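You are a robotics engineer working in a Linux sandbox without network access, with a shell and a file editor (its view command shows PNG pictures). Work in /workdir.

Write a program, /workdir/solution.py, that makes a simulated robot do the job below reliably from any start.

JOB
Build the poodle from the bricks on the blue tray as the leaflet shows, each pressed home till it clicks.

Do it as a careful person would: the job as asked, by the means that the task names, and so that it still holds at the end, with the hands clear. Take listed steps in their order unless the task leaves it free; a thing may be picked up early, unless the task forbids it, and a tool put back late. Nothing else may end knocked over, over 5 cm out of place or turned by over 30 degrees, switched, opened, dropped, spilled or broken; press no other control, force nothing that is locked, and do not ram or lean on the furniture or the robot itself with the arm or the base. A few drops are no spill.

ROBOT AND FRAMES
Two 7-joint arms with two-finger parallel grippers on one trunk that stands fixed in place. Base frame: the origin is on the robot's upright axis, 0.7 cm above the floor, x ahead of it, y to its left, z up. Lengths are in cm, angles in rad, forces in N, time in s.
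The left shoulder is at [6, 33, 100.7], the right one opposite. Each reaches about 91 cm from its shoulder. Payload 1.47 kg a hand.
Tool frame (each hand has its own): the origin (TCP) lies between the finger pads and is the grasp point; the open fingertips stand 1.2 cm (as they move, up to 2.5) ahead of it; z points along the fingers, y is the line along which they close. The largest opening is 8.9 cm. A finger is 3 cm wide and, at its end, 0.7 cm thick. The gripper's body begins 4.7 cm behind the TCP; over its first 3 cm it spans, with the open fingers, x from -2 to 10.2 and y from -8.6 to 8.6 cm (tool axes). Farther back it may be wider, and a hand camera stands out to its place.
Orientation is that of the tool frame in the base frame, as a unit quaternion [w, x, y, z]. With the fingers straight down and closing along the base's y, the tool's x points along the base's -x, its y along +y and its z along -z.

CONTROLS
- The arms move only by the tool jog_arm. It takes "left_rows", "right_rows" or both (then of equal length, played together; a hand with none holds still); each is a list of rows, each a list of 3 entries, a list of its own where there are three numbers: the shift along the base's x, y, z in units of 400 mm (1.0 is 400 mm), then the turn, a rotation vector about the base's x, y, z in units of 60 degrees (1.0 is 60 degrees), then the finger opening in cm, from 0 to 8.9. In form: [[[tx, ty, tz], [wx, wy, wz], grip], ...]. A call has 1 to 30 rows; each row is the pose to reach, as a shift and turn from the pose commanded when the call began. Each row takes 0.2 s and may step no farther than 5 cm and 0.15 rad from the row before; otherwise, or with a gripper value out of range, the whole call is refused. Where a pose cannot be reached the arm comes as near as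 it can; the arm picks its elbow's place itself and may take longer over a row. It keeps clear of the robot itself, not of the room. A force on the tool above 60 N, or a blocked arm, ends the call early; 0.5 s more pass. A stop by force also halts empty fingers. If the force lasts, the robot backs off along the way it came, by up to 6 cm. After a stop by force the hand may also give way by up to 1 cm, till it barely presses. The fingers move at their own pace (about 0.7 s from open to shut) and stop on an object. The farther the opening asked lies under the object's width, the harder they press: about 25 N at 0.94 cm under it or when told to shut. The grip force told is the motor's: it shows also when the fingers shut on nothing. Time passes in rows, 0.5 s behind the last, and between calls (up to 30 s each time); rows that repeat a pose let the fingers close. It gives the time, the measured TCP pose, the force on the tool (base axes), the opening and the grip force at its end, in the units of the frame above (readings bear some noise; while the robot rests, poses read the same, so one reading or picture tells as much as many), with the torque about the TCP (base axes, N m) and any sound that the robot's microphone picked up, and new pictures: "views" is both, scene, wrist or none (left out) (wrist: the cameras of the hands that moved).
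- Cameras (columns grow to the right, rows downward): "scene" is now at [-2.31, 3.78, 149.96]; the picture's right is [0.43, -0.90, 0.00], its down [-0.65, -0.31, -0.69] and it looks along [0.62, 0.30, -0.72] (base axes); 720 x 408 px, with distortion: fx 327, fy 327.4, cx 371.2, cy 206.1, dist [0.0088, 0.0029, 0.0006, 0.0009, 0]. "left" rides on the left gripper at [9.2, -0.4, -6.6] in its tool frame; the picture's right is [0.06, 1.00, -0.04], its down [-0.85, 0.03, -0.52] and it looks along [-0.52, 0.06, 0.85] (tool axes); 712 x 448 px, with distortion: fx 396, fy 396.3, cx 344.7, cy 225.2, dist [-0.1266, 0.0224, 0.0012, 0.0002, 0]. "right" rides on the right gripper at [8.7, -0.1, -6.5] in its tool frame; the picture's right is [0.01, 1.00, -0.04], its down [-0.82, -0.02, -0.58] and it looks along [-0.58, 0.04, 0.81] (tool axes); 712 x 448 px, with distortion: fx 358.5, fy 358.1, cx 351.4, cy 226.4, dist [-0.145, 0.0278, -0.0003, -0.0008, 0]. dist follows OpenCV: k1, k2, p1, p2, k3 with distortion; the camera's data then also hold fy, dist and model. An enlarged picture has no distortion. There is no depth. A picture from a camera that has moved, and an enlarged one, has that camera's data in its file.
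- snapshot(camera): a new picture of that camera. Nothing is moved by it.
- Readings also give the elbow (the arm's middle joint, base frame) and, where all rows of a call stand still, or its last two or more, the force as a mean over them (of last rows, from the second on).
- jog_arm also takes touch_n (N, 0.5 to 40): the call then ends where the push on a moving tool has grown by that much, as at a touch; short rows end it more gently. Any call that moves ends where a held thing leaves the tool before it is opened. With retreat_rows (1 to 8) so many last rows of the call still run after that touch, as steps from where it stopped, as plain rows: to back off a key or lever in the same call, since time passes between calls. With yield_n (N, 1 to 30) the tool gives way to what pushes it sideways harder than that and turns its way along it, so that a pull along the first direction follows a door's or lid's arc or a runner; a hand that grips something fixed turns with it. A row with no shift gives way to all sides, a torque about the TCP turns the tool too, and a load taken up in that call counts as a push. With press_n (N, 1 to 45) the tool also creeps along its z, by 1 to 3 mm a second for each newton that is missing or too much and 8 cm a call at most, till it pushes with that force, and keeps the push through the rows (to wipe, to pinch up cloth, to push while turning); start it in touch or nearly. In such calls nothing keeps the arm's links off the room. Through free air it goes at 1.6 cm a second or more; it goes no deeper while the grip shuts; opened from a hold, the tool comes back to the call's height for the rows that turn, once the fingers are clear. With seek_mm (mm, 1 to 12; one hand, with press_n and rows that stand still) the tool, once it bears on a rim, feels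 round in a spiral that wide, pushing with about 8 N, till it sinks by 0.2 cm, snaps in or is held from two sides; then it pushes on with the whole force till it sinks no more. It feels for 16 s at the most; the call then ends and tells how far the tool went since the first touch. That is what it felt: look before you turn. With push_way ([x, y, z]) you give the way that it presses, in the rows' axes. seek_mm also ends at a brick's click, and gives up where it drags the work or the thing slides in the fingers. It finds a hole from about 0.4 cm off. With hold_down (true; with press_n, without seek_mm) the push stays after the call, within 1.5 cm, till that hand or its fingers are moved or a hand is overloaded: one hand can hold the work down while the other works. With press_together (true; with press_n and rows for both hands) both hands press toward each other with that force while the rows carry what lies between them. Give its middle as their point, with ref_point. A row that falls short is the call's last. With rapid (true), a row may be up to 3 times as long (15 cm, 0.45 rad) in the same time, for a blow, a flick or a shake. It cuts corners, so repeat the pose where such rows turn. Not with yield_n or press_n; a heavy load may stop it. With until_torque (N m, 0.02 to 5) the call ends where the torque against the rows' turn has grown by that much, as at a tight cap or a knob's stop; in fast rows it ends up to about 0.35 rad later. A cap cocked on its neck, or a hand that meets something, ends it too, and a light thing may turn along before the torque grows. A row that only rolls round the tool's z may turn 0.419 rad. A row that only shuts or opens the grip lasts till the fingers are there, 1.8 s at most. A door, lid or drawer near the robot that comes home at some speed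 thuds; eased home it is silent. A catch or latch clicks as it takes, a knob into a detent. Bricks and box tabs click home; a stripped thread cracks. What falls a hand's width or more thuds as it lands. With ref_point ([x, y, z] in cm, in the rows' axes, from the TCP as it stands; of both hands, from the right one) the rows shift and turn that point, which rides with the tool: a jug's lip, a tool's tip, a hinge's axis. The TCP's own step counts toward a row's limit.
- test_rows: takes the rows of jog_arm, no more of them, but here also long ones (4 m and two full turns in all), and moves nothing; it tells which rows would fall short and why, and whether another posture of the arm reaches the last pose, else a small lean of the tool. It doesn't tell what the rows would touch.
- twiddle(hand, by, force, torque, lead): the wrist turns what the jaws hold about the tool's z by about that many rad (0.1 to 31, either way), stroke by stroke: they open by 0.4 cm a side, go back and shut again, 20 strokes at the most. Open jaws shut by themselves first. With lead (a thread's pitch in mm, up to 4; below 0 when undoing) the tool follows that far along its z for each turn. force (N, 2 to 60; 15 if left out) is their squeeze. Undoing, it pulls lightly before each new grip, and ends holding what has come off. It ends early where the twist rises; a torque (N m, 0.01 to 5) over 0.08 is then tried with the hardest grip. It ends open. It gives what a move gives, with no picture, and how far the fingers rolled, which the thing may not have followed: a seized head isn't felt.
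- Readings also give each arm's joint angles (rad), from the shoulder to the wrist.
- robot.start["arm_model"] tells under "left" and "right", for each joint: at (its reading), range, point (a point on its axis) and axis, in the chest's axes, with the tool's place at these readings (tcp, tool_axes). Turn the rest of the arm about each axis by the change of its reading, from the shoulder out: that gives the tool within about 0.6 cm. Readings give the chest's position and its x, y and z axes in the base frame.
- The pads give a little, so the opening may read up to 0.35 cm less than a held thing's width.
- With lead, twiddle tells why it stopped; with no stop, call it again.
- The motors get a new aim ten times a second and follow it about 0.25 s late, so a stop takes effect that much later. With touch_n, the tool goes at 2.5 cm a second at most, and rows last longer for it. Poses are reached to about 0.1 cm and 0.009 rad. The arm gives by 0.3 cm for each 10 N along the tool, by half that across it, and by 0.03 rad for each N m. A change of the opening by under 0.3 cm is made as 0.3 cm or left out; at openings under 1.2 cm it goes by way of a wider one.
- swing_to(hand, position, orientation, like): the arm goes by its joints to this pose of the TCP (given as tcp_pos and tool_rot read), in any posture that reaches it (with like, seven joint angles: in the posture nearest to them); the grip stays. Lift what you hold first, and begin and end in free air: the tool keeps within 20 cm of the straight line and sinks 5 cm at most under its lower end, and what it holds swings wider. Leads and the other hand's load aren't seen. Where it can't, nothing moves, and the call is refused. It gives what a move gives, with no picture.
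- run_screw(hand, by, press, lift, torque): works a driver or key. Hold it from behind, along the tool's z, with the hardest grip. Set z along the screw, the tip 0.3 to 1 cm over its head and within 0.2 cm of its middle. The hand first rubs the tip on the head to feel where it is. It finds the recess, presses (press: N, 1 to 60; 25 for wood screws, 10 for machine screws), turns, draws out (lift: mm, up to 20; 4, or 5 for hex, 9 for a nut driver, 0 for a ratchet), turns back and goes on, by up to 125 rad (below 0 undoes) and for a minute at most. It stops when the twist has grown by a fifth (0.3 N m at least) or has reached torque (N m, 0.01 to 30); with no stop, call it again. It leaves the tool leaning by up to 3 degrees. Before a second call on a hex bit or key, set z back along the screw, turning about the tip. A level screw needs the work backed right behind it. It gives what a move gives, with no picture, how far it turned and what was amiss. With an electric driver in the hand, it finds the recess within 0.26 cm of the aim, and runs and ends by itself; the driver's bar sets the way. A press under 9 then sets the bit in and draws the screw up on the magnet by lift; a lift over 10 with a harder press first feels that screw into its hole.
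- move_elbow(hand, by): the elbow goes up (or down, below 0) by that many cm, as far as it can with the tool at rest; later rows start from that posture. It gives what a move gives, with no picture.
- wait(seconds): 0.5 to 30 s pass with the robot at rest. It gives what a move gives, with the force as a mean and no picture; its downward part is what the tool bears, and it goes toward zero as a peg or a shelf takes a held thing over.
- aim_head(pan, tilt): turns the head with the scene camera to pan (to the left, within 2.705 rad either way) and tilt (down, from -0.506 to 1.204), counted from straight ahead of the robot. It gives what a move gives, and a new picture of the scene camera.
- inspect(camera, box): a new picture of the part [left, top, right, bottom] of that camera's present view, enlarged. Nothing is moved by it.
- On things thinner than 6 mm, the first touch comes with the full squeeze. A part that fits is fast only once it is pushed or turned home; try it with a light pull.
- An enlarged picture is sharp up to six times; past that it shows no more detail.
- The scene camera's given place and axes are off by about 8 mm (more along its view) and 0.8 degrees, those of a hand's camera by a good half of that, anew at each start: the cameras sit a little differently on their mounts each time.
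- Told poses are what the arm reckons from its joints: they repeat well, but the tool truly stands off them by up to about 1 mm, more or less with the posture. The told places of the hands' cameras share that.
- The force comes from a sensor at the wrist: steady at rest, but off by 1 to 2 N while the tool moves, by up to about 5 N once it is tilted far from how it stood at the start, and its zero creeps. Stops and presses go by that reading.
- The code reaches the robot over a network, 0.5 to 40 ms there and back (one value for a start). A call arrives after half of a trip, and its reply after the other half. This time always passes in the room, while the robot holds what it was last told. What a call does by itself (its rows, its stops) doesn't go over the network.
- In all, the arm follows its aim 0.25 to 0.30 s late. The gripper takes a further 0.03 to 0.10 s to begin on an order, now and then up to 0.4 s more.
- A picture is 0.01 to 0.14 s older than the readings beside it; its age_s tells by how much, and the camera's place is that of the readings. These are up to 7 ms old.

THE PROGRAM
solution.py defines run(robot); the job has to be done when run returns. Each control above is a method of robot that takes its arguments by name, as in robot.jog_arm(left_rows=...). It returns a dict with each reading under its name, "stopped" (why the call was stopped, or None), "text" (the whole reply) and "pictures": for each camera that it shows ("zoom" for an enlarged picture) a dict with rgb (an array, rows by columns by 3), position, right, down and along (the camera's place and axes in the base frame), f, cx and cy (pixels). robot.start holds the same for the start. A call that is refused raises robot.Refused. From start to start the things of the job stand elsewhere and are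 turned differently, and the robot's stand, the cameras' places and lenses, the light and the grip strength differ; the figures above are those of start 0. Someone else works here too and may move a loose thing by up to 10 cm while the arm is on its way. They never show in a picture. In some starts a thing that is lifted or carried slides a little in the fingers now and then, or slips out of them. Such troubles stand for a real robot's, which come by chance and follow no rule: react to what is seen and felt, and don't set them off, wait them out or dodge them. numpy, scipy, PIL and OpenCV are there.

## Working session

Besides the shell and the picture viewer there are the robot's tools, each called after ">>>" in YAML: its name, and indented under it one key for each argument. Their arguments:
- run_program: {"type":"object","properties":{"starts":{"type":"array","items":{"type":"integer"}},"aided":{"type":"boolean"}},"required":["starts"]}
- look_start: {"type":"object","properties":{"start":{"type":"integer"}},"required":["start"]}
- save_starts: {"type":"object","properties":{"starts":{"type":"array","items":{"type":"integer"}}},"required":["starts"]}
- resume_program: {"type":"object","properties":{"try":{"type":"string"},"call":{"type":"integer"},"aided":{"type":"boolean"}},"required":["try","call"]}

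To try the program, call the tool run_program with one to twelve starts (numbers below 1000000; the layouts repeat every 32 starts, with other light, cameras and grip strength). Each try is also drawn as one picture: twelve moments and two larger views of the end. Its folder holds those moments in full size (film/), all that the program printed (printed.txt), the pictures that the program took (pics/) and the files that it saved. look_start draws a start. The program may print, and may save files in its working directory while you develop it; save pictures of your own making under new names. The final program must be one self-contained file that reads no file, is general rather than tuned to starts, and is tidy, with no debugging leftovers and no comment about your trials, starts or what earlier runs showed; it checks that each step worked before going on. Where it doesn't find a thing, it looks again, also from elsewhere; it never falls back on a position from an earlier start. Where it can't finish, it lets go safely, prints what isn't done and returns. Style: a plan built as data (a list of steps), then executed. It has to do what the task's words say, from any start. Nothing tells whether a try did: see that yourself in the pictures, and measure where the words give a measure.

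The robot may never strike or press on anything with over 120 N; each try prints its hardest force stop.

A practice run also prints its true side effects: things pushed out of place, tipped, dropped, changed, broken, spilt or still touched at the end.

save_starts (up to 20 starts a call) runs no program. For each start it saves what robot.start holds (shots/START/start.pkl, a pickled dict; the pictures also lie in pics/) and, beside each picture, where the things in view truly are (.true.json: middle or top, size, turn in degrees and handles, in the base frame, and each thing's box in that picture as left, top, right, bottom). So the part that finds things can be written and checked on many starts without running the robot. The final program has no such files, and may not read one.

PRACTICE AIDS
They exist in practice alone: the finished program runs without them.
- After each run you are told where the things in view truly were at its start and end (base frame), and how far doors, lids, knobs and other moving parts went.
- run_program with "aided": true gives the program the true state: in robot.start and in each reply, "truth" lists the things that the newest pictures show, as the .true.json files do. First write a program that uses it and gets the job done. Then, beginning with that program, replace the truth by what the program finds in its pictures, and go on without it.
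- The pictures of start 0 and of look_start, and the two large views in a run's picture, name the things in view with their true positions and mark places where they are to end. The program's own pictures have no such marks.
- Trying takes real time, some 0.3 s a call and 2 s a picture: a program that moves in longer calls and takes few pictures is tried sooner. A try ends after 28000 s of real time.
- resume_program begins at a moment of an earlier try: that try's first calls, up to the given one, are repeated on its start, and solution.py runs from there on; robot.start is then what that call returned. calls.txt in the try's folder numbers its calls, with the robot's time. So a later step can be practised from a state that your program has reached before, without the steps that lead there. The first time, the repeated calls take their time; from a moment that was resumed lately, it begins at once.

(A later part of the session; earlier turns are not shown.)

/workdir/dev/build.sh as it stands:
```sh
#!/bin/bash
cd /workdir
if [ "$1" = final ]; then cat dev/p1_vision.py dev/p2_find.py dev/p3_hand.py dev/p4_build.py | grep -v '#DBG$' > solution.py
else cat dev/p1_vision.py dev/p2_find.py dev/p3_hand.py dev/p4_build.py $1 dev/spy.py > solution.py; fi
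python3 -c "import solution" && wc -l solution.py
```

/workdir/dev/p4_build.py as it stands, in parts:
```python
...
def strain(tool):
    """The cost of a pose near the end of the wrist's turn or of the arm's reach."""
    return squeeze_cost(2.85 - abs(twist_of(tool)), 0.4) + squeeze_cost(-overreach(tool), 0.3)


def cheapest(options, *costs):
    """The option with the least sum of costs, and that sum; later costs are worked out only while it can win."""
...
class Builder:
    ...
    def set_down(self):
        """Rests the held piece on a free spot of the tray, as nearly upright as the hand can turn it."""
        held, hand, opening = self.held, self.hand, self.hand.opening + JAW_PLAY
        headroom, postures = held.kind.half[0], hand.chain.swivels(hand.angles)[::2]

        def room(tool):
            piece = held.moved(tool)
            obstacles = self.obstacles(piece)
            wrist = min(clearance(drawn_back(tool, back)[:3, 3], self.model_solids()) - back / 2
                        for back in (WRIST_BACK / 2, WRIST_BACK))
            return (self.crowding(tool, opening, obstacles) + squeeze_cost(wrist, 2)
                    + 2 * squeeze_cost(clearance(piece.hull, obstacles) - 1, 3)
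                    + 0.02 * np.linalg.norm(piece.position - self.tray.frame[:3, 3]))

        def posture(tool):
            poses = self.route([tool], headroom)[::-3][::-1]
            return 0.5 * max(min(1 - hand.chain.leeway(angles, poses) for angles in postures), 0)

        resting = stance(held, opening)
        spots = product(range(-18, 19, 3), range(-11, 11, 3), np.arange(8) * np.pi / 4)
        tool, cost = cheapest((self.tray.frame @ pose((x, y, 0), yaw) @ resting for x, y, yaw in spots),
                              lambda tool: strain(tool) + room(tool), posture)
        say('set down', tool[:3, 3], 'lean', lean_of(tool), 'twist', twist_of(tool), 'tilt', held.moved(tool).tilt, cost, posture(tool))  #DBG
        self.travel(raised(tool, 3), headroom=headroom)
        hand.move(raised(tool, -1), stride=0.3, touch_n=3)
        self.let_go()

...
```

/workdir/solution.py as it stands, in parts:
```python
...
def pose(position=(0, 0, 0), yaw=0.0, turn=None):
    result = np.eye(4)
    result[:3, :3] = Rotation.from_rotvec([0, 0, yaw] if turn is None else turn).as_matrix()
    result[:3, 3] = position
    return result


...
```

```bash
cd /workdir && head -3 dev/p4_build.py | cat -A | head -3 && printf '\n' >> dev/p3_hand.py && dev/build.sh final && python3 - <<'E'
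import ast,re,collections
src=open('solution.py').read()
t=ast.parse(src)
words=collections.Counter(re.findall(r'[A-Za-z_][A-Za-z_0-9]*',src))
for n in ast.walk(t):
    if isinstance(n,(ast.FunctionDef,ast.ClassDef)) and words[n.name]<2: print('unused def',n.name)
    if isinstance(n,ast.Name) and isinstance(n.ctx,ast.Store) and words[n.id]<2: print('unused name',n.id)
    if isinstance(n,ast.alias) and words[(n.asname or n.name)]<2: print('unused import',n.name)
for f in ast.walk(t):
    if isinstance(f,ast.FunctionDef):
        st={n.id for n in ast.walk(f) if isinstance(n,ast.Name) and isinstance(n.ctx,ast.Store)}|{a.arg for a in f.args.args}
        ld={n.id for n in ast.walk(f) if isinstance(n,ast.Name) and isinstance(n.ctx,ast.Load)}
        u=st-ld-{'_','self'}
        if u: print(f.name,u)
E
grep -n -B3 -A3 "the plan" solution.py | tail -12
```

```text
$
# ---------------------------------------------------------------- the plan$
$
1630 solution.py
unused def run
set_down {'cost'}
275:    """Stud tops in the plane, light rings round dark holes: their xy, strength and log colour."""
276-    step = 0.05
277-    flat, valid, xy = view.flatten(plane, half, step)
278-    grey = cv2.GaussianBlur(np.log(np.exp(flat).sum(2)), (0, 0), 0.7)
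--
910-        robot.jog_arm(right_rows=[[(row / 40).tolist(), [0, 0, 0], WIDE_OPEN] for row in shifts])
911-
912-
913:# ---------------------------------------------------------------- the plan
914-
915-
916-def column_x(column):
```

```bash
cd /workdir && python3 - <<'E'
p='dev/p4_build.py'
s=open(p).read()
old='''        tool, cost = cheapest((self.tray.frame @ pose((x, y, 0), yaw) @ resting for x, y, yaw in spots),
                              lambda tool: strain(tool) + room(tool), posture)
'''
new='''        tool, _ = cheapest((self.tray.frame @ pose((x, y, 0), yaw) @ resting for x, y, yaw in spots),
                           lambda tool: strain(tool) + room(tool), posture)
'''
assert s.count(old)==1
open(p,'w').write(s.replace(old,new))
E
dev/build.sh final && mkdir -p dev/bak022 && cp dev/p*.py solution.py dev/bak022/ && md5sum solution.py
```

```text
1630 solution.py
36d1b0e228cac3c5d41f268c1b378ffe  solution.py
```

>>> run_program:
  starts: [20,21,22,23,24,25,26,27,28,29,30,31]
  aided: false

```text
start 20: the program ran to its end; ended at 493 s after 358 calls; force stops 0; side effects: none; picture: runs/022_start20/film.png
truly, at the start (base frame, cm): white round brick middle [60.0, 43.6, 90.8], turned 13.0 degrees; white round brick middle [54.1, 3.1, 90.8], turned -102.0 degrees; pink two-by-two brick middle [66.1, 12.6, 90.8], turned -134.0 degrees; pink two-by-two brick middle [61.6, 3.6, 90.8], turned 34.0 degrees; pink two-by-six brick middle [68.5, 21.2, 90.8], turned -179.0 degrees; white two-by-three brick middle [65.7, 41.7, 90.8], turned -128.0 degrees; white round brick middle [54.4, 41.4, 90.8], turned 43.0 degrees; teal two-by-two building plate middle [69.0, 1.7, 90.2], turned -116.0 degrees; pink two-by-three brick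 middle [66.1, 31.2, 90.8], turned -153.0 degrees; black one-by-two building tile middle [44.8, 40.6, 90.0], turned 78.0 degrees; white round brick middle [47.6, 4.4, 90.8], turned -18.0 degrees; red ring middle [61.2, -13.5, 99.8], turned -82.0 degrees; orange ring middle [61.2, -13.5, 97.7], turned -83.0 degrees; yellow ring middle [61.2, -13.5, 95.6], turned -83.0 degrees; green ring middle [61.2, -13.5, 93.6], turned -83.0 degrees; blue ring middle [61.2, -13.5, 91.5], turned -83.0 degrees
truly, at the end (base frame, cm): white round brick middle [49.1, 18.9, 101.7], turned -179.0 degrees; white round brick middle [49.1, 25.3, 91.5], turned -89.0 degrees; pink two-by-two brick middle [49.2, 18.9, 93.4], turned -89.0 degrees; pink two-by-two brick middle [49.1, 25.3, 93.4], turned 1.0 degrees; pink two-by-six brick middle [49.1, 22.1, 95.3], turned -89.0 degrees; white two-by-three brick middle [49.1, 19.7, 97.2], turned -89.0 degrees; white round brick middle [49.1, 25.3, 97.2], turned 1.0 degrees; teal two-by-two building plate middle [49.1, 18.9, 98.5], turned -179.0 degrees; pink two-by-three brick middle [49.1, 18.1, 99.8], turned -89.0 degrees; black one-by-two building tile middle [49.2, 16.5, 100.8], turned 1.0 degrees; white round brick middle [49.2, 18.9, 91.5], turned 1.0 degrees; green base plate middle [49.2, 20.5, 90.2], turned -89.0 degrees; blue play tray middle [57.7, 20.6, 89.8], turned -88.0 degrees; red ring middle [61.2, -13.5, 99.8], turned -82.0 degrees; orange ring middle [61.2, -13.5, 97.7], turned -83.0 degrees; yellow ring middle [61.2, -13.5, 95.6], turned -83.0 degrees
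truly, parts that move: top drawer slides from 0 (shut) to 400 (open) mm: 78.3 at the start, 78.3 to 78.3 on the way, 78.3 at the end
tail: the white round brick is no longer where it was
All pieces are pressed home.

start 21: the program ran to its end; ended at 336 s after 259 calls; force stops 0; side effects: none; picture: runs/022_start21/film.png
truly, at the start (base frame, cm): white round brick middle [49.9, 53.3, 91.8], turned -58.0 degrees; white round brick middle [49.2, 16.3, 91.8], turned -26.0 degrees; pink two-by-two brick middle [62.7, 28.4, 91.8], turned 88.0 degrees; pink two-by-two brick middle [58.6, 17.8, 91.8], turned -114.0 degrees; pink two-by-six brick middle [58.4, 36.0, 91.8], turned -31.0 degrees; white two-by-three brick middle [58.2, 54.2, 91.8], turned 170.0 degrees; white round brick middle [40.6, 51.0, 91.8], turned -14.0 degrees; teal two-by-two building plate middle [63.0, 20.8, 91.2], turned -145.0 degrees; pink two-by-three brick middle [59.0, 48.0, 91.8], turned 106.0 degrees; black one-by-two building tile middle [34.4, 50.2, 91.0], turned 145.0 degrees; white round brick middle [42.9, 12.4, 91.8], turned -48.0 degrees; green base plate middle [43.8, 31.5, 91.2], turned -77.0 degrees; blue play tray middle [51.6, 33.6, 90.9], turned -76.0 degrees; red ring middle [65.0, -5.7, 100.7], turned -22.0 degrees; orange ring middle [65.0, -5.7, 98.6], turned -22.0 degrees; yellow ring middle [65.0, -5.7, 96.6], turned -22.0 degrees
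truly, at the end (base frame, cm): white round brick middle [44.0, 29.8, 92.5], turned 13.0 degrees; white round brick middle [42.5, 36.1, 92.5], turned 13.0 degrees; pink two-by-two brick middle [42.5, 36.1, 94.4], turned 103.0 degrees; pink two-by-two brick middle [44.0, 29.8, 94.4], turned -77.0 degrees; pink two-by-six brick middle [43.2, 32.9, 96.3], turned -77.0 degrees; white two-by-three brick middle [43.8, 30.6, 98.2], turned 103.0 degrees; white round brick middle [42.5, 36.0, 98.2], turned 103.0 degrees; teal two-by-two building plate middle [43.9, 29.8, 99.5], turned -167.0 degrees; pink two-by-three brick middle [44.1, 29.0, 100.8], turned 103.0 degrees; black one-by-two building tile middle [44.5, 27.5, 101.9], turned -167.0 degrees; white round brick middle [43.9, 29.8, 102.7], turned 13.0 degrees; green base plate middle [43.6, 31.4, 91.2], turned -77.0 degrees; blue play tray middle [51.6, 33.6, 90.9], turned -76.0 degrees
truly, parts that move: top drawer slides from 0 (shut) to 400 (open) mm: 63.4 at the start, 63.4 to 63.4 on the way, 63.4 at the end
All pieces are pressed home.

start 22: the program ran to its end; ended at 369 s after 286 calls; force stops 0; side effects: none; picture: runs/022_start22/film.png
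truly, at the start (base frame, cm): white round brick middle [50.4, 35.3, 92.0], turned 180.0 degrees; white round brick middle [41.4, 0.7, 92.0], turned 155.0 degrees; pink two-by-two brick middle [58.8, 4.8, 92.0], turned -87.0 degrees; pink two-by-two brick middle [52.1, 2.6, 92.0], turned -77.0 degrees; pink two-by-six brick middle [57.0, 17.3, 92.0], turned -111.0 degrees; white two-by-three brick middle [56.4, 29.7, 92.0], turned -50.0 degrees; white round brick middle [42.5, 36.4, 92.0], turned 161.0 degrees; teal two-by-two building plate middle [59.5, 0.4, 91.4], turned -177.0 degrees; pink two-by-three brick middle [59.1, 37.4, 92.0], turned -92.0 degrees; black one-by-two building tile middle [35.9, 38.1, 91.2], turned -91.0 degrees; white round brick middle [36.1, -0.2, 92.0], turned 142.0 degrees; red ring middle [47.4, -17.2, 101.2], turned -125.0 degrees; orange ring middle [47.4, -17.2, 99.1], turned -125.0 degrees; green base plate middle [40.0, 17.1, 91.4], turned -90.0 degrees; yellow ring middle [47.4, -17.2, 97.0], turned -125.0 degrees; green ring middle [47.4, -17.2, 94.9], turned -125.0 degrees
truly, at the end (base frame, cm): white round brick middle [39.3, 15.9, 102.9], turned -89.0 degrees; white round brick middle [39.3, 15.9, 92.7], turned -179.0 degrees; pink two-by-two brick middle [39.2, 22.3, 94.6], turned -89.0 degrees; pink two-by-two brick middle [39.3, 15.9, 94.6], turned -89.0 degrees; pink two-by-six brick middle [39.2, 19.1, 96.5], turned -89.0 degrees; white two-by-three brick middle [39.3, 16.7, 98.4], turned -89.0 degrees; white round brick middle [39.2, 22.3, 98.4], turned 91.0 degrees; teal two-by-two building plate middle [39.3, 15.9, 99.7], turned -179.0 degrees; pink two-by-three brick middle [39.3, 15.1, 101.0], turned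 91.0 degrees; black one-by-two building tile middle [39.3, 13.5, 102.1], turned -179.0 degrees; white round brick middle [39.2, 22.3, 92.7], turned -179.0 degrees; red ring middle [47.4, -17.2, 101.2], turned -125.0 degrees; orange ring middle [47.4, -17.2, 99.1], turned -125.0 degrees; green base plate middle [39.3, 17.5, 91.4], turned -89.0 degrees; yellow ring middle [47.4, -17.2, 97.0], turned -125.0 degrees; green ring middle [47.4, -17.2, 94.9], turned -125.0 degrees
truly, parts that move: top drawer slides from 0 (shut) to 400 (open) mm: 0 at the start, 0 to 0 on the way, 0 at the end
All pieces are pressed home.

start 23: the program ran to its end; ended at 451 s after 330 calls; force stops 0; side effects: none; picture: runs/022_start23/film.png
truly, at the start (base frame, cm): white round brick middle [62.8, 31.6, 92.0], turned -148.0 degrees; white round brick middle [44.8, -1.7, 92.0], turned 118.0 degrees; pink two-by-two brick middle [62.7, -0.4, 92.0], turned 123.0 degrees; pink two-by-two brick middle [52.2, -2.9, 92.0], turned -9.0 degrees; pink two-by-six brick middle [66.4, 11.4, 92.0], turned -83.0 degrees; white two-by-three brick middle [70.2, 31.0, 92.0], turned 132.0 degrees; white round brick middle [55.5, 33.6, 92.0], turned -174.0 degrees; teal two-by-two building plate middle [58.5, -7.4, 91.3], turned 130.0 degrees; pink two-by-three brick middle [66.1, 23.7, 92.0], turned 76.0 degrees; black one-by-two building tile middle [47.7, 36.0, 91.1], turned 61.0 degrees; white round brick middle [37.3, 0.0, 92.0], turned 48.0 degrees; red ring middle [50.8, -24.2, 100.7], turned -50.0 degrees; green base plate middle [47.4, 14.9, 91.3], turned -104.0 degrees; orange ring middle [50.8, -24.2, 98.7], turned -50.0 degrees; yellow ring middle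 [50.8, -24.2, 96.6], turned -50.0 degrees; blue play tray middle [55.3, 13.2, 91.0], turned -104.0 degrees
truly, at the end (base frame, cm): white round brick middle [48.2, 19.4, 98.4], turned -15.0 degrees; white round brick middle [48.2, 19.4, 92.6], turned 75.0 degrees; pink two-by-two brick middle [46.6, 13.2, 94.5], turned 75.0 degrees; pink two-by-two brick middle [48.2, 19.4, 94.5], turned -15.0 degrees; pink two-by-six brick middle [47.4, 16.3, 96.5], turned -105.0 degrees; white two-by-three brick middle [46.8, 13.9, 98.4], turned -105.0 degrees; white round brick middle [46.6, 13.2, 92.6], turned -105.0 degrees; teal two-by-two building plate middle [46.6, 13.2, 99.7], turned 165.0 degrees; pink two-by-three brick middle [46.4, 12.4, 100.9], turned 75.0 degrees; black one-by-two building tile middle [46.0, 10.8, 102.0], turned -15.0 degrees; white round brick middle [46.6, 13.2, 102.9], turned 165.0 degrees; red ring middle [50.8, -24.2, 100.7], turned -50.0 degrees; orange ring middle [50.8, -24.2, 98.7], turned -50.0 degrees; yellow ring middle [50.8, -24.2, 96.6], turned -50.0 degrees; green ring middle [50.8, -24.2, 94.6], turned -50.0 degrees; blue ring middle [50.8, -24.2, 92.6], turned -50.0 degrees
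truly, parts that move: top drawer slides from 0 (shut) to 400 (open) mm: 0 at the start, 0 to 0 on the way, 0 at the end
All pieces are pressed home.

start 24: the program ran to its end; ended at 386 s after 285 calls; force stops 0; side effects: none; picture: runs/022_start24/film.png
truly, at the start (base frame, cm): white round brick middle [62.7, 28.1, 91.0], turned 38.0 degrees; white round brick middle [50.0, -7.3, 91.0], turned -35.0 degrees; pink two-by-two brick middle [64.1, -4.6, 91.0], turned 166.0 degrees; pink two-by-two brick middle [58.1, -6.9, 91.0], turned 129.0 degrees; pink two-by-six brick middle [66.6, 7.8, 91.0], turned 93.0 degrees; white two-by-three brick middle [68.1, 20.1, 91.0], turned 153.0 degrees; white round brick middle [56.8, 28.6, 91.0], turned 102.0 degrees; teal two-by-two building plate middle [62.7, -10.8, 90.3], turned 149.0 degrees; pink two-by-three brick middle [69.7, 26.4, 91.0], turned 73.0 degrees; black one-by-two building tile middle [50.4, 32.6, 90.1], turned -91.0 degrees; white round brick middle [43.1, -5.3, 91.0], turned 166.0 degrees; red ring middle [47.2, -23.8, 100.3], turned -63.0 degrees; orange ring middle [47.2, -23.8, 98.1], turned -63.0 degrees; yellow ring middle [47.2, -23.8, 96.0], turned -63.0 degrees; green ring middle [47.2, -23.8, 93.9], turned -63.0 degrees; blue ring middle [47.2, -23.8, 91.7], turned -63.0 degrees
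truly, at the end (base frame, cm): white round brick middle [49.7, 9.4, 101.9], turned 169.0 degrees; white round brick middle [49.8, 9.5, 91.6], turned -11.0 degrees; pink two-by-two brick middle [49.8, 9.5, 93.5], turned 169.0 degrees; pink two-by-two brick middle [51.0, 15.7, 93.5], turned 169.0 degrees; pink two-by-six brick middle [50.4, 12.6, 95.4], turned 79.0 degrees; white two-by-three brick middle [49.9, 10.2, 97.4], turned 79.0 degrees; white round brick middle [51.0, 15.7, 97.4], turned 169.0 degrees; teal two-by-two building plate middle [49.7, 9.5, 98.6], turned -101.0 degrees; pink two-by-three brick middle [49.6, 8.7, 99.9], turned -101.0 degrees; black one-by-two building tile middle [49.2, 7.1, 101.0], turned -11.0 degrees; white round brick middle [51.0, 15.7, 91.6], turned 169.0 degrees; red ring middle [47.2, -23.8, 100.3], turned -63.0 degrees; orange ring middle [47.2, -23.8, 98.1], turned -63.0 degrees; yellow ring middle [47.2, -23.8, 96.0], turned -63.0 degrees; green ring middle [47.2, -23.8, 93.9], turned -63.0 degrees; green base plate middle [50.1, 11.0, 90.3], turned -101.0 degrees
truly, parts that move: top drawer slides from 0 (shut) to 400 (open) mm: 48.2 at the start, 48.2 to 48.2 on the way, 48.2 at the end
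All pieces are pressed home.

start 25: the program ran to its end; ended at 442 s after 325 calls; force stops 0; side effects: none; picture: runs/022_start25/film.png
truly, at the start (base frame, cm): white round brick middle [59.1, 42.5, 90.6], turned 133.0 degrees; white round brick middle [52.4, 2.4, 90.6], turned 180.0 degrees; pink two-by-two brick middle [63.6, 9.3, 90.6], turned 117.0 degrees; pink two-by-two brick middle [59.1, 6.0, 90.6], turned -38.0 degrees; pink two-by-six brick middle [66.8, 17.5, 90.6], turned 15.0 degrees; white two-by-three brick middle [66.0, 28.9, 90.6], turned 39.0 degrees; white round brick middle [52.4, 43.3, 90.6], turned 72.0 degrees; teal two-by-two building plate middle [67.7, 1.6, 89.9], turned 50.0 degrees; pink two-by-three brick middle [68.2, 38.0, 90.6], turned -137.0 degrees; black one-by-two building tile middle [43.9, 40.8, 89.7], turned 118.0 degrees; white round brick middle [43.3, 2.9, 90.6], turned -101.0 degrees; green base plate middle [48.3, 20.1, 89.9], turned -91.0 degrees; blue play tray middle [56.4, 20.2, 89.6], turned -90.0 degrees; red ring middle [61.5, -21.0, 99.2], turned -109.0 degrees; orange ring middle [61.5, -21.0, 97.2], turned -109.0 degrees; yellow ring middle [61.5, -21.0, 95.2], turned -109.0 degrees
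truly, at the end (base frame, cm): white round brick middle [47.6, 24.8, 97.0], turned -91.0 degrees; white round brick middle [47.6, 24.8, 91.2], turned 179.0 degrees; pink two-by-two brick middle [47.5, 18.4, 93.1], turned 89.0 degrees; pink two-by-two brick middle [47.6, 24.8, 93.1], turned -1.0 degrees; pink two-by-six brick middle [47.6, 21.6, 95.0], turned 89.0 degrees; white two-by-three brick middle [47.5, 19.2, 97.0], turned 89.0 degrees; white round brick middle [47.5, 18.4, 101.4], turned -91.0 degrees; teal two-by-two building plate middle [47.5, 18.4, 98.2], turned -1.0 degrees; pink two-by-three brick middle [47.5, 17.6, 99.5], turned -91.0 degrees; black one-by-two building tile middle [47.5, 16.0, 100.6], turned 179.0 degrees; white round brick middle [47.5, 18.4, 91.2], turned -1.0 degrees; green base plate middle [47.6, 20.0, 89.9], turned -91.0 degrees; blue play tray middle [56.4, 20.2, 89.6], turned -91.0 degrees; red ring middle [61.5, -21.0, 99.2], turned -109.0 degrees; orange ring middle [61.5, -21.0, 97.2], turned -109.0 degrees; yellow ring middle [61.5, -21.0, 95.2], turned -109.0 degrees
truly, parts that move: top drawer slides from 0 (shut) to 400 (open) mm: 0 at the start, 0 to 0 on the way, 0 at the end
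All pieces are pressed home.

start 26: the program ran to its end; ended at 405 s after 305 calls; force stops 0; side effects: none; picture: runs/022_start26/film.png
truly, at the start (base frame, cm): white round brick middle [65.2, 30.4, 92.3], turned 93.0 degrees; white round brick middle [52.8, -3.5, 92.3], turned 97.0 degrees; pink two-by-two brick middle [66.5, 1.2, 92.3], turned -91.0 degrees; pink two-by-two brick middle [59.8, -5.6, 92.3], turned -133.0 degrees; pink two-by-six brick middle [70.5, 10.1, 92.3], turned 60.0 degrees; white two-by-three brick middle [70.0, 21.7, 92.3], turned -124.0 degrees; white round brick middle [59.3, 32.6, 92.3], turned 106.0 degrees; teal two-by-two building plate middle [67.3, -8.5, 91.7], turned -132.0 degrees; pink two-by-three brick middle [72.0, 32.5, 92.3], turned 91.0 degrees; black one-by-two building tile middle [50.0, 35.0, 91.5], turned -79.0 degrees; white round brick middle [43.4, -1.6, 92.3], turned -4.0 degrees; green base plate middle [51.4, 13.8, 91.7], turned -98.0 degrees; red ring middle [59.1, -23.3, 101.4], turned -152.0 degrees; blue play tray middle [59.4, 12.9, 91.4], turned -97.0 degrees; orange ring middle [59.1, -23.3, 99.3], turned -152.0 degrees; yellow ring middle [59.1, -23.3, 97.2], turned -152.0 degrees
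truly, at the end (base frame, cm): white round brick middle [51.5, 18.1, 98.7], turned 173.0 degrees; white round brick middle [51.5, 18.1, 93.0], turned 83.0 degrees; pink two-by-two brick middle [50.8, 11.7, 94.9], turned -97.0 degrees; pink two-by-two brick middle [51.5, 18.1, 94.9], turned -97.0 degrees; pink two-by-six brick middle [51.1, 14.9, 96.8], turned 83.0 degrees; white two-by-three brick middle [50.8, 12.5, 98.7], turned -97.0 degrees; white round brick middle [50.8, 11.7, 93.0], turned 173.0 degrees; teal two-by-two building plate middle [50.8, 11.7, 100.0], turned 173.0 degrees; pink two-by-three brick middle [50.7, 10.9, 101.3], turned -97.0 degrees; black one-by-two building tile middle [50.5, 9.3, 102.4], turned -7.0 degrees; white round brick middle [50.7, 11.7, 103.2], turned 83.0 degrees; green base plate middle [51.0, 13.3, 91.7], turned -97.0 degrees; blue play tray middle [59.4, 12.9, 91.4], turned -97.0 degrees; red ring middle [59.1, -23.3, 101.4], turned -152.0 degrees; orange ring middle [59.1, -23.3, 99.3], turned -152.0 degrees; yellow ring middle [59.1, -23.3, 97.2], turned -152.0 degrees
truly, parts that move: top drawer slides from 0 (shut) to 400 (open) mm: 0 at the start, 0 to 0 on the way, 0 at the end
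All pieces are pressed home.

start 27: the program ran to its end; ended at 399 s after 293 calls; force stops 0; side effects: none; picture: runs/022_start27/film.png
truly, at the start (base frame, cm): white round brick middle [46.9, 58.1, 91.0], turned 76.0 degrees; white round brick middle [47.8, 16.3, 91.0], turned 105.0 degrees; pink two-by-two brick middle [58.6, 26.1, 91.0], turned 65.0 degrees; pink two-by-two brick middle [53.0, 21.7, 91.0], turned -113.0 degrees; pink two-by-six brick middle [60.9, 34.2, 91.0], turned 180.0 degrees; white two-by-three brick middle [56.0, 47.8, 91.0], turned 27.0 degrees; white round brick middle [41.3, 55.3, 91.0], turned -30.0 degrees; teal two-by-two building plate middle [63.0, 18.2, 90.3], turned 156.0 degrees; pink two-by-three brick middle [52.9, 56.2, 91.0], turned 13.0 degrees; black one-by-two building tile middle [33.5, 52.6, 90.1], turned 97.0 degrees; white round brick middle [38.9, 16.1, 91.0], turned 165.0 degrees; red ring middle [58.9, -6.4, 100.2], turned -47.0 degrees; orange ring middle [58.9, -6.4, 98.1], turned -47.0 degrees; yellow ring middle [58.9, -6.4, 95.9], turned -47.0 degrees; green ring middle [59.0, -6.3, 93.8], turned -48.0 degrees; blue ring middle [59.0, -6.3, 91.7], turned -48.0 degrees
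truly, at the end (base frame, cm): white round brick middle [41.5, 31.1, 101.9], turned -169.0 degrees; white round brick middle [41.6, 31.1, 91.6], turned 101.0 degrees; pink two-by-two brick middle [41.5, 31.1, 93.5], turned 101.0 degrees; pink two-by-two brick middle [40.3, 37.4, 93.5], turned -79.0 degrees; pink two-by-six brick middle [40.9, 34.3, 95.4], turned 101.0 degrees; white two-by-three brick middle [41.4, 31.9, 97.4], turned 101.0 degrees; white round brick middle [40.3, 37.4, 91.6], turned 101.0 degrees; teal two-by-two building plate middle [41.5, 31.1, 98.7], turned -169.0 degrees; pink two-by-three brick middle [41.7, 30.3, 99.9], turned 101.0 degrees; black one-by-two building tile middle [42.0, 28.8, 101.0], turned 11.0 degrees; white round brick middle [40.3, 37.4, 97.4], turned -169.0 degrees; green base plate middle [41.2, 32.7, 90.3], turned -79.0 degrees; blue play tray middle [49.4, 34.4, 90.0], turned -79.0 degrees; red ring middle [58.9, -6.4, 100.2], turned -47.0 degrees; orange ring middle [58.9, -6.4, 98.1], turned -47.0 degrees; yellow ring middle [58.9, -6.4, 95.9], turned -47.0 degrees
truly, parts that move: top drawer slides from 0 (shut) to 400 (open) mm: 0 at the start, 0 to 0 on the way, 0 at the end
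hind paw: the white round brick is no longer where it was
All pieces are pressed home.

start 28: the program ran to its end; ended at 378 s after 282 calls; force stops 0; side effects: none; picture: runs/022_start28/film.png
truly, at the start (base frame, cm): white round brick middle [59.3, 41.3, 91.0], turned -113.0 degrees; white round brick middle [49.3, 5.7, 91.0], turned 66.0 degrees; pink two-by-two brick middle [65.8, 10.6, 91.0], turned -97.0 degrees; pink two-by-two brick middle [58.0, 5.0, 91.0], turned 160.0 degrees; pink two-by-six brick middle [66.6, 21.4, 91.0], turned -147.0 degrees; white two-by-three brick middle [65.0, 42.1, 91.0], turned 171.0 degrees; white round brick middle [51.7, 42.1, 91.0], turned 50.0 degrees; teal two-by-two building plate middle [63.8, 2.0, 90.3], turned -24.0 degrees; pink two-by-three brick middle [66.8, 33.9, 91.0], turned 73.0 degrees; black one-by-two building tile middle [44.4, 42.9, 90.1], turned -112.0 degrees; white round brick middle [41.6, 5.6, 91.0], turned 67.0 degrees; red ring middle [54.3, -20.4, 100.1], turned -141.0 degrees; green base plate middle [47.5, 22.1, 90.3], turned -93.0 degrees; orange ring middle [54.3, -20.4, 98.0], turned -141.0 degrees; yellow ring middle [54.3, -20.4, 95.9], turned -141.0 degrees; green ring middle [54.3, -20.4, 93.8], turned -141.0 degrees
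truly, at the end (base frame, cm): white round brick middle [47.1, 20.7, 91.6], turned 178.0 degrees; white round brick middle [47.2, 27.1, 91.6], turned 88.0 degrees; pink two-by-two brick middle [47.2, 27.1, 93.5], turned -92.0 degrees; pink two-by-two brick middle [47.1, 20.7, 93.5], turned 178.0 degrees; pink two-by-six brick middle [47.2, 23.9, 95.5], turned -92.0 degrees; white two-by-three brick middle [47.1, 21.5, 97.4], turned 88.0 degrees; white round brick middle [47.2, 27.1, 97.4], turned 178.0 degrees; teal two-by-two building plate middle [47.1, 20.7, 98.7], turned -2.0 degrees; pink two-by-three brick middle [47.1, 19.9, 99.9], turned 88.0 degrees; black one-by-two building tile middle [47.0, 18.3, 101.0], turned 178.0 degrees; white round brick middle [47.1, 20.7, 101.9], turned 88.0 degrees; green base plate middle [47.1, 22.3, 90.3], turned -92.0 degrees; red ring middle [54.3, -20.4, 100.1], turned -141.0 degrees; blue play tray middle [55.5, 21.9, 90.0], turned -93.0 degrees; orange ring middle [54.3, -20.4, 98.0], turned -141.0 degrees; yellow ring middle [54.3, -20.4, 95.9], turned -141.0 degrees
truly, parts that move: top drawer slides from 0 (shut) to 400 (open) mm: 0 at the start, 0 to 0 on the way, 0 at the end
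All pieces are pressed home.

start 29: the program ran to its end; ended at 462 s after 348 calls; force stops 0; side effects: none; picture: runs/022_start29/film.png
truly, at the start (base frame, cm): white round brick middle [64.1, 31.3, 91.5], turned -106.0 degrees; white round brick middle [52.7, -3.2, 91.5], turned 29.0 degrees; pink two-by-two brick middle [68.6, 2.6, 91.5], turned 59.0 degrees; pink two-by-two brick middle [57.8, -3.1, 91.5], turned -79.0 degrees; pink two-by-six brick middle [70.2, 13.7, 91.5], turned 15.0 degrees; white two-by-three brick middle [72.2, 30.7, 91.5], turned -79.0 degrees; white round brick middle [55.7, 34.7, 91.5], turned 104.0 degrees; teal two-by-two building plate middle [66.5, -6.4, 90.9], turned 52.0 degrees; pink two-by-three brick middle [70.7, 22.9, 91.5], turned 31.0 degrees; black one-by-two building tile middle [48.7, 35.6, 90.6], turned -62.0 degrees; white round brick middle [44.0, -1.1, 91.5], turned 33.0 degrees; red ring middle [53.9, -26.9, 100.2], turned -79.0 degrees; orange ring middle [53.9, -26.9, 98.2], turned -79.0 degrees; green base plate middle [50.9, 14.1, 90.9], turned -96.0 degrees; yellow ring middle [53.9, -26.9, 96.2], turned -79.0 degrees; green ring middle [53.9, -26.9, 94.2], turned -79.0 degrees
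truly, at the end (base frame, cm): white round brick middle [50.2, 12.7, 92.1], turned 173.0 degrees; white round brick middle [51.0, 19.0, 92.1], turned 83.0 degrees; pink two-by-two brick middle [50.2, 12.7, 94.1], turned 82.0 degrees; pink two-by-two brick middle [51.0, 19.0, 94.1], turned -97.0 degrees; pink two-by-six brick middle [50.6, 15.8, 96.0], turned 83.0 degrees; white two-by-three brick middle [50.3, 13.5, 97.9], turned 83.0 degrees; white round brick middle [51.0, 19.0, 97.9], turned -98.0 degrees; teal two-by-two building plate middle [50.2, 12.7, 99.2], turned -7.0 degrees; pink two-by-three brick middle [50.1, 11.9, 100.5], turned 83.0 degrees; black one-by-two building tile middle [49.9, 10.3, 101.5], turned -7.0 degrees; white round brick middle [50.2, 12.6, 102.4], turned 83.0 degrees; red ring middle [53.9, -26.9, 100.2], turned -79.0 degrees; orange ring middle [53.9, -26.9, 98.2], turned -79.0 degrees; yellow ring middle [53.9, -26.9, 96.2], turned -79.0 degrees; green ring middle [53.9, -26.9, 94.2], turned -79.0 degrees; green base plate middle [50.4, 14.2, 90.9], turned -97.0 degrees
truly, parts that move: top drawer slides from 0 (shut) to 400 (open) mm: 73.5 at the start, 73.5 to 73.5 on the way, 73.5 at the end
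front leg: the pink 2x2 brick is no longer where it was
All pieces are pressed home.

start 30: the program ran to its end; ended at 460 s after 335 calls; force stops 0; side effects: none; picture: runs/022_start30/film.png
truly, at the start (base frame, cm): white round brick middle [65.2, 27.0, 91.1], turned 44.0 degrees; white round brick middle [45.6, -6.6, 91.1], turned 13.0 degrees; pink two-by-two brick middle [64.7, -1.9, 91.1], turned 122.0 degrees; pink two-by-two brick middle [55.6, -9.2, 91.1], turned -141.0 degrees; pink two-by-six brick middle [65.1, 7.3, 91.1], turned -108.0 degrees; white two-by-three brick middle [71.1, 24.7, 91.1], turned 18.0 degrees; white round brick middle [58.3, 31.9, 91.1], turned 135.0 degrees; teal two-by-two building plate middle [62.3, -9.1, 90.5], turned -132.0 degrees; pink two-by-three brick middle [68.0, 16.7, 91.1], turned 66.0 degrees; black one-by-two building tile middle [49.8, 31.9, 90.2], turned -110.0 degrees; white round brick middle [38.9, -5.1, 91.1], turned -35.0 degrees; red ring middle [51.2, -29.2, 99.8], turned -67.0 degrees; orange ring middle [51.2, -29.2, 97.8], turned -67.0 degrees; yellow ring middle [51.2, -29.2, 95.8], turned -67.0 degrees; green base plate middle [48.7, 10.7, 90.5], turned -104.0 degrees; green ring middle [51.2, -29.2, 93.7], turned -67.0 degrees
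truly, at the end (base frame, cm): white round brick middle [47.8, 9.0, 91.7], turned 168.0 degrees; white round brick middle [49.2, 15.2, 91.7], turned -12.0 degrees; pink two-by-two brick middle [47.8, 9.0, 93.7], turned 78.0 degrees; pink two-by-two brick middle [49.2, 15.2, 93.7], turned -102.0 degrees; pink two-by-six brick middle [48.5, 12.1, 95.6], turned -102.0 degrees; white two-by-three brick middle [48.0, 9.8, 97.5], turned 78.0 degrees; white round brick middle [49.2, 15.2, 97.5], turned -102.0 degrees; teal two-by-two building plate middle [47.8, 9.0, 98.8], turned 168.0 degrees; pink two-by-three brick middle [47.7, 8.2, 100.1], turned 78.0 degrees; black one-by-two building tile middle [47.3, 6.6, 101.1], turned 167.0 degrees; white round brick middle [47.8, 9.0, 102.0], turned 78.0 degrees; red ring middle [51.2, -29.2, 99.8], turned -67.0 degrees; orange ring middle [51.2, -29.2, 97.8], turned -67.0 degrees; yellow ring middle [51.2, -29.2, 95.8], turned -67.0 degrees; green ring middle [51.2, -29.2, 93.7], turned -67.0 degrees; blue ring middle [51.2, -29.2, 91.7], turned -67.0 degrees
truly, parts that move: top drawer slides from 0 (shut) to 400 (open) mm: 0 at the start, 0 to 0 on the way, 0 at the end
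All pieces are pressed home.

start 31: the program ran to its end; ended at 412 s after 291 calls; force stops 0; side effects: none; picture: runs/022_start31/film.png
truly, at the start (base frame, cm): white round brick middle [63.4, 32.5, 92.4], turned -180.0 degrees; white round brick middle [50.6, -4.1, 92.4], turned 78.0 degrees; pink two-by-two brick middle [63.0, 1.7, 92.4], turned -140.0 degrees; pink two-by-two brick middle [57.9, -3.1, 92.4], turned 30.0 degrees; pink two-by-six brick middle [67.2, 9.4, 92.4], turned -165.0 degrees; white two-by-three brick middle [65.7, 22.0, 92.4], turned -168.0 degrees; white round brick middle [54.0, 34.7, 92.4], turned 159.0 degrees; teal two-by-two building plate middle [61.6, -6.5, 91.7], turned 44.0 degrees; pink two-by-three brick middle [68.7, 29.5, 92.4], turned -73.0 degrees; black one-by-two building tile middle [47.5, 34.2, 91.5], turned -99.0 degrees; white round brick middle [42.8, -3.0, 92.4], turned 133.0 degrees; red ring middle [48.3, -23.8, 101.2], turned -66.0 degrees; orange ring middle [48.3, -23.8, 99.2], turned -66.0 degrees; yellow ring middle [48.3, -23.8, 97.1], turned -66.0 degrees; green ring middle [48.3, -23.8, 95.1], turned -66.0 degrees; blue ring middle [48.3, -23.8, 93.1], turned -66.0 degrees
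truly, at the end (base frame, cm): white round brick middle [49.2, 17.2, 98.8], turned -100.0 degrees; white round brick middle [49.2, 17.2, 93.0], turned 80.0 degrees; pink two-by-two brick middle [48.1, 10.8, 94.9], turned -100.0 degrees; pink two-by-two brick middle [49.2, 17.2, 94.9], turned -10.0 degrees; pink two-by-six brick middle [48.7, 14.0, 96.9], turned -100.0 degrees; white two-by-three brick middle [48.2, 11.6, 98.8], turned -100.0 degrees; white round brick middle [48.1, 10.8, 103.3], turned -9.0 degrees; teal two-by-two building plate middle [48.1, 10.8, 100.1], turned 80.0 degrees; pink two-by-three brick middle [48.0, 10.1, 101.3], turned 80.0 degrees; black one-by-two building tile middle [47.7, 8.5, 102.4], turned -9.0 degrees; white round brick middle [48.1, 10.8, 93.0], turned 170.0 degrees; red ring middle [48.3, -23.8, 101.2], turned -66.0 degrees; orange ring middle [48.3, -23.8, 99.2], turned -66.0 degrees; yellow ring middle [48.3, -23.8, 97.1], turned -66.0 degrees; green ring middle [48.3, -23.8, 95.1], turned -66.0 degrees; blue ring middle [48.3, -23.8, 93.1], turned -66.0 degrees
truly, parts that move: top drawer slides from 0 (shut) to 400 (open) mm: 0 at the start, 0 to 0 on the way, 0 at the end
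All pieces are pressed home.
```

```bash
cd /workdir; ls runs/022_start20 runs/022_start20/film | head -40; head -12 runs/022_start20/calls.txt | cut -c1-300; for d in runs/022_start*; do echo "$d click $(grep -ci click $d/calls.txt) pop $(grep -ci 'pop' $d/calls.txt) thud $(grep -ci thud $d/calls.txt) leant $(grep -ci 'lean' $d/calls.txt) left $(grep -ci 'left the\|leaves\|slid' $d/calls.txt)"; done
```

```text
runs/022_start20:
calls.txt
film
film.png
pics
printed.txt
solution.py

runs/022_start20/film:
00_0s.png
01_28s.png
02_55s.png
03_78s.png
04_102s.png
05_128s.png
06_158s.png
07_203s.png
08_259s.png
09_324s.png
10_402s.png
11_493s.png
1 5.0 s jog_arm
2 5.0 s snapshot
3 6.1 s swing_to
4 6.1 s snapshot
5 8.2 s jog_arm
6 8.3 s snapshot
7 8.3 s inspect
8 10.8 s jog_arm
9 10.8 s inspect
10 12.8 s move_elbow
11 17.0 s jog_arm
12 21.1 s jog_arm
runs/022_start20 click 0 pop 0 thud 0 leant 0 left 0
runs/022_start21 click 0 pop 0 thud 0 leant 0 left 0
runs/022_start22 click 0 pop 0 thud 0 leant 0 left 0
runs/022_start23 click 0 pop 0 thud 0 leant 0 left 0
runs/022_start24 click 0 pop 0 thud 0 leant 0 left 0
runs/022_start25 click 0 pop 0 thud 0 leant 0 left 0
runs/022_start26 click 0 pop 0 thud 0 leant 0 left 0
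runs/022_start27 click 0 pop 0 thud 0 leant 0 left 0
runs/022_start28 click 0 pop 0 thud 0 leant 0 left 0
runs/022_start29 click 0 pop 0 thud 0 leant 0 left 0
runs/022_start30 click 0 pop 0 thud 0 leant 0 left 0
runs/022_start31 click 0 pop 0 thud 0 leant 0 left 0
```

View /workdir/runs/022_start20/film.png

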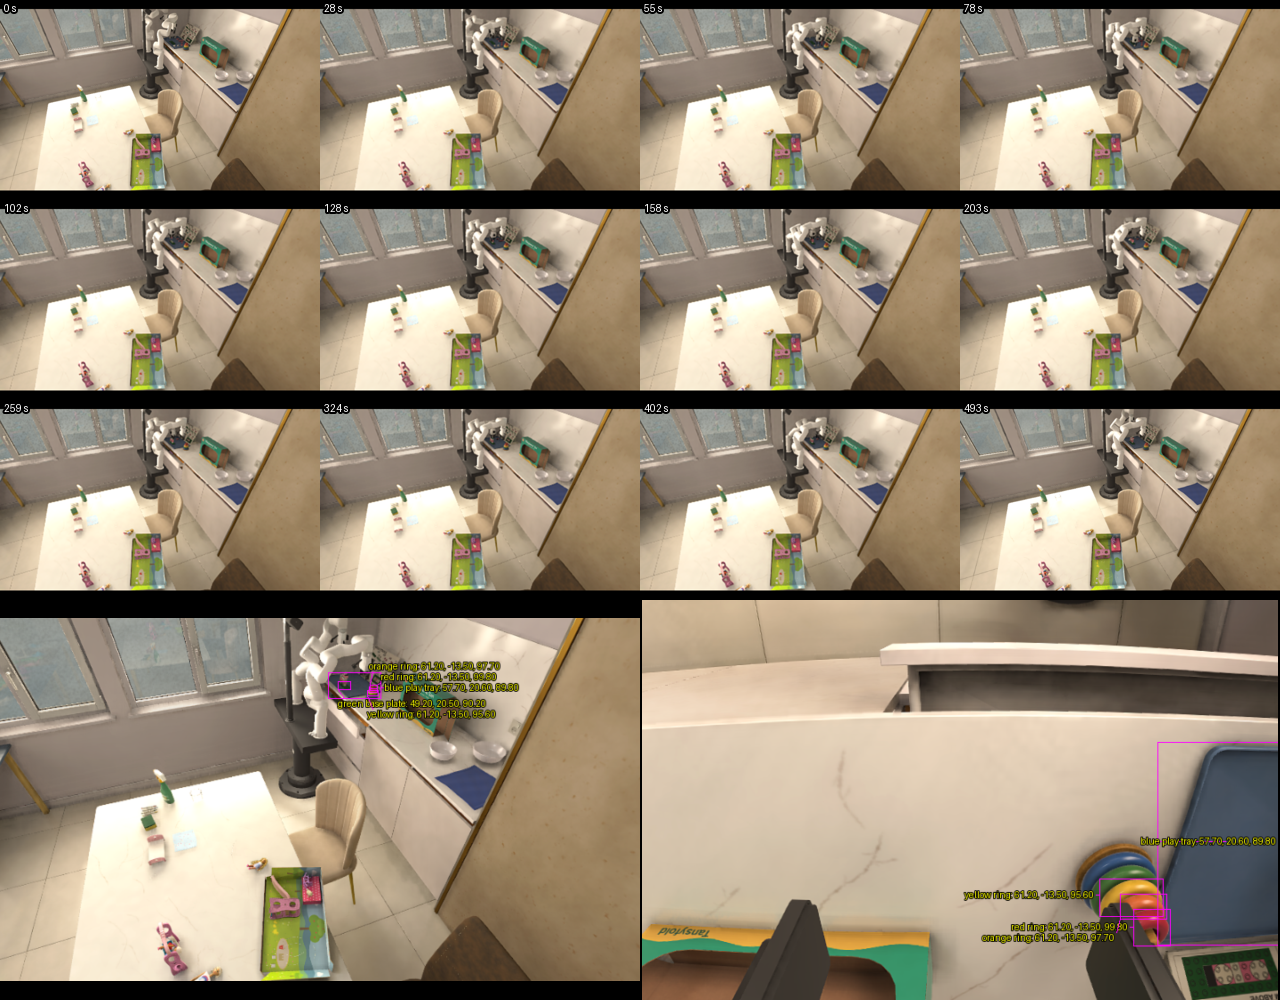

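```bash
cd /workdir && ls runs/022_start20/pics | tail -8; cat runs/022_start20/printed.txt; python3 - <<'E'
import glob,cv2,numpy as np
tiles=[]
for s in range(20,32):
    z=sorted(glob.glob(f'runs/022_start{s}/pics/*zoom*.png'))
    im=cv2.imread(z[-3]); im=cv2.resize(im,(480,303))
    cv2.putText(im,f'{s} {z[-3].split("/")[-1]}',(5,20),0,0.6,(0,255,255),2)
    tiles.append(im)
cv2.imwrite('dev/b.png',np.vstack([np.hstack(tiles[i:i+3]) for i in range(0,12,3)]))
E
```

```text
395_zoom.json
395_zoom.png
396_zoom.json
396_zoom.png
400_left.json
400_left.png
401_zoom.json
401_zoom.png
tail: the white round brick is no longer where it was
All pieces are pressed home.
```

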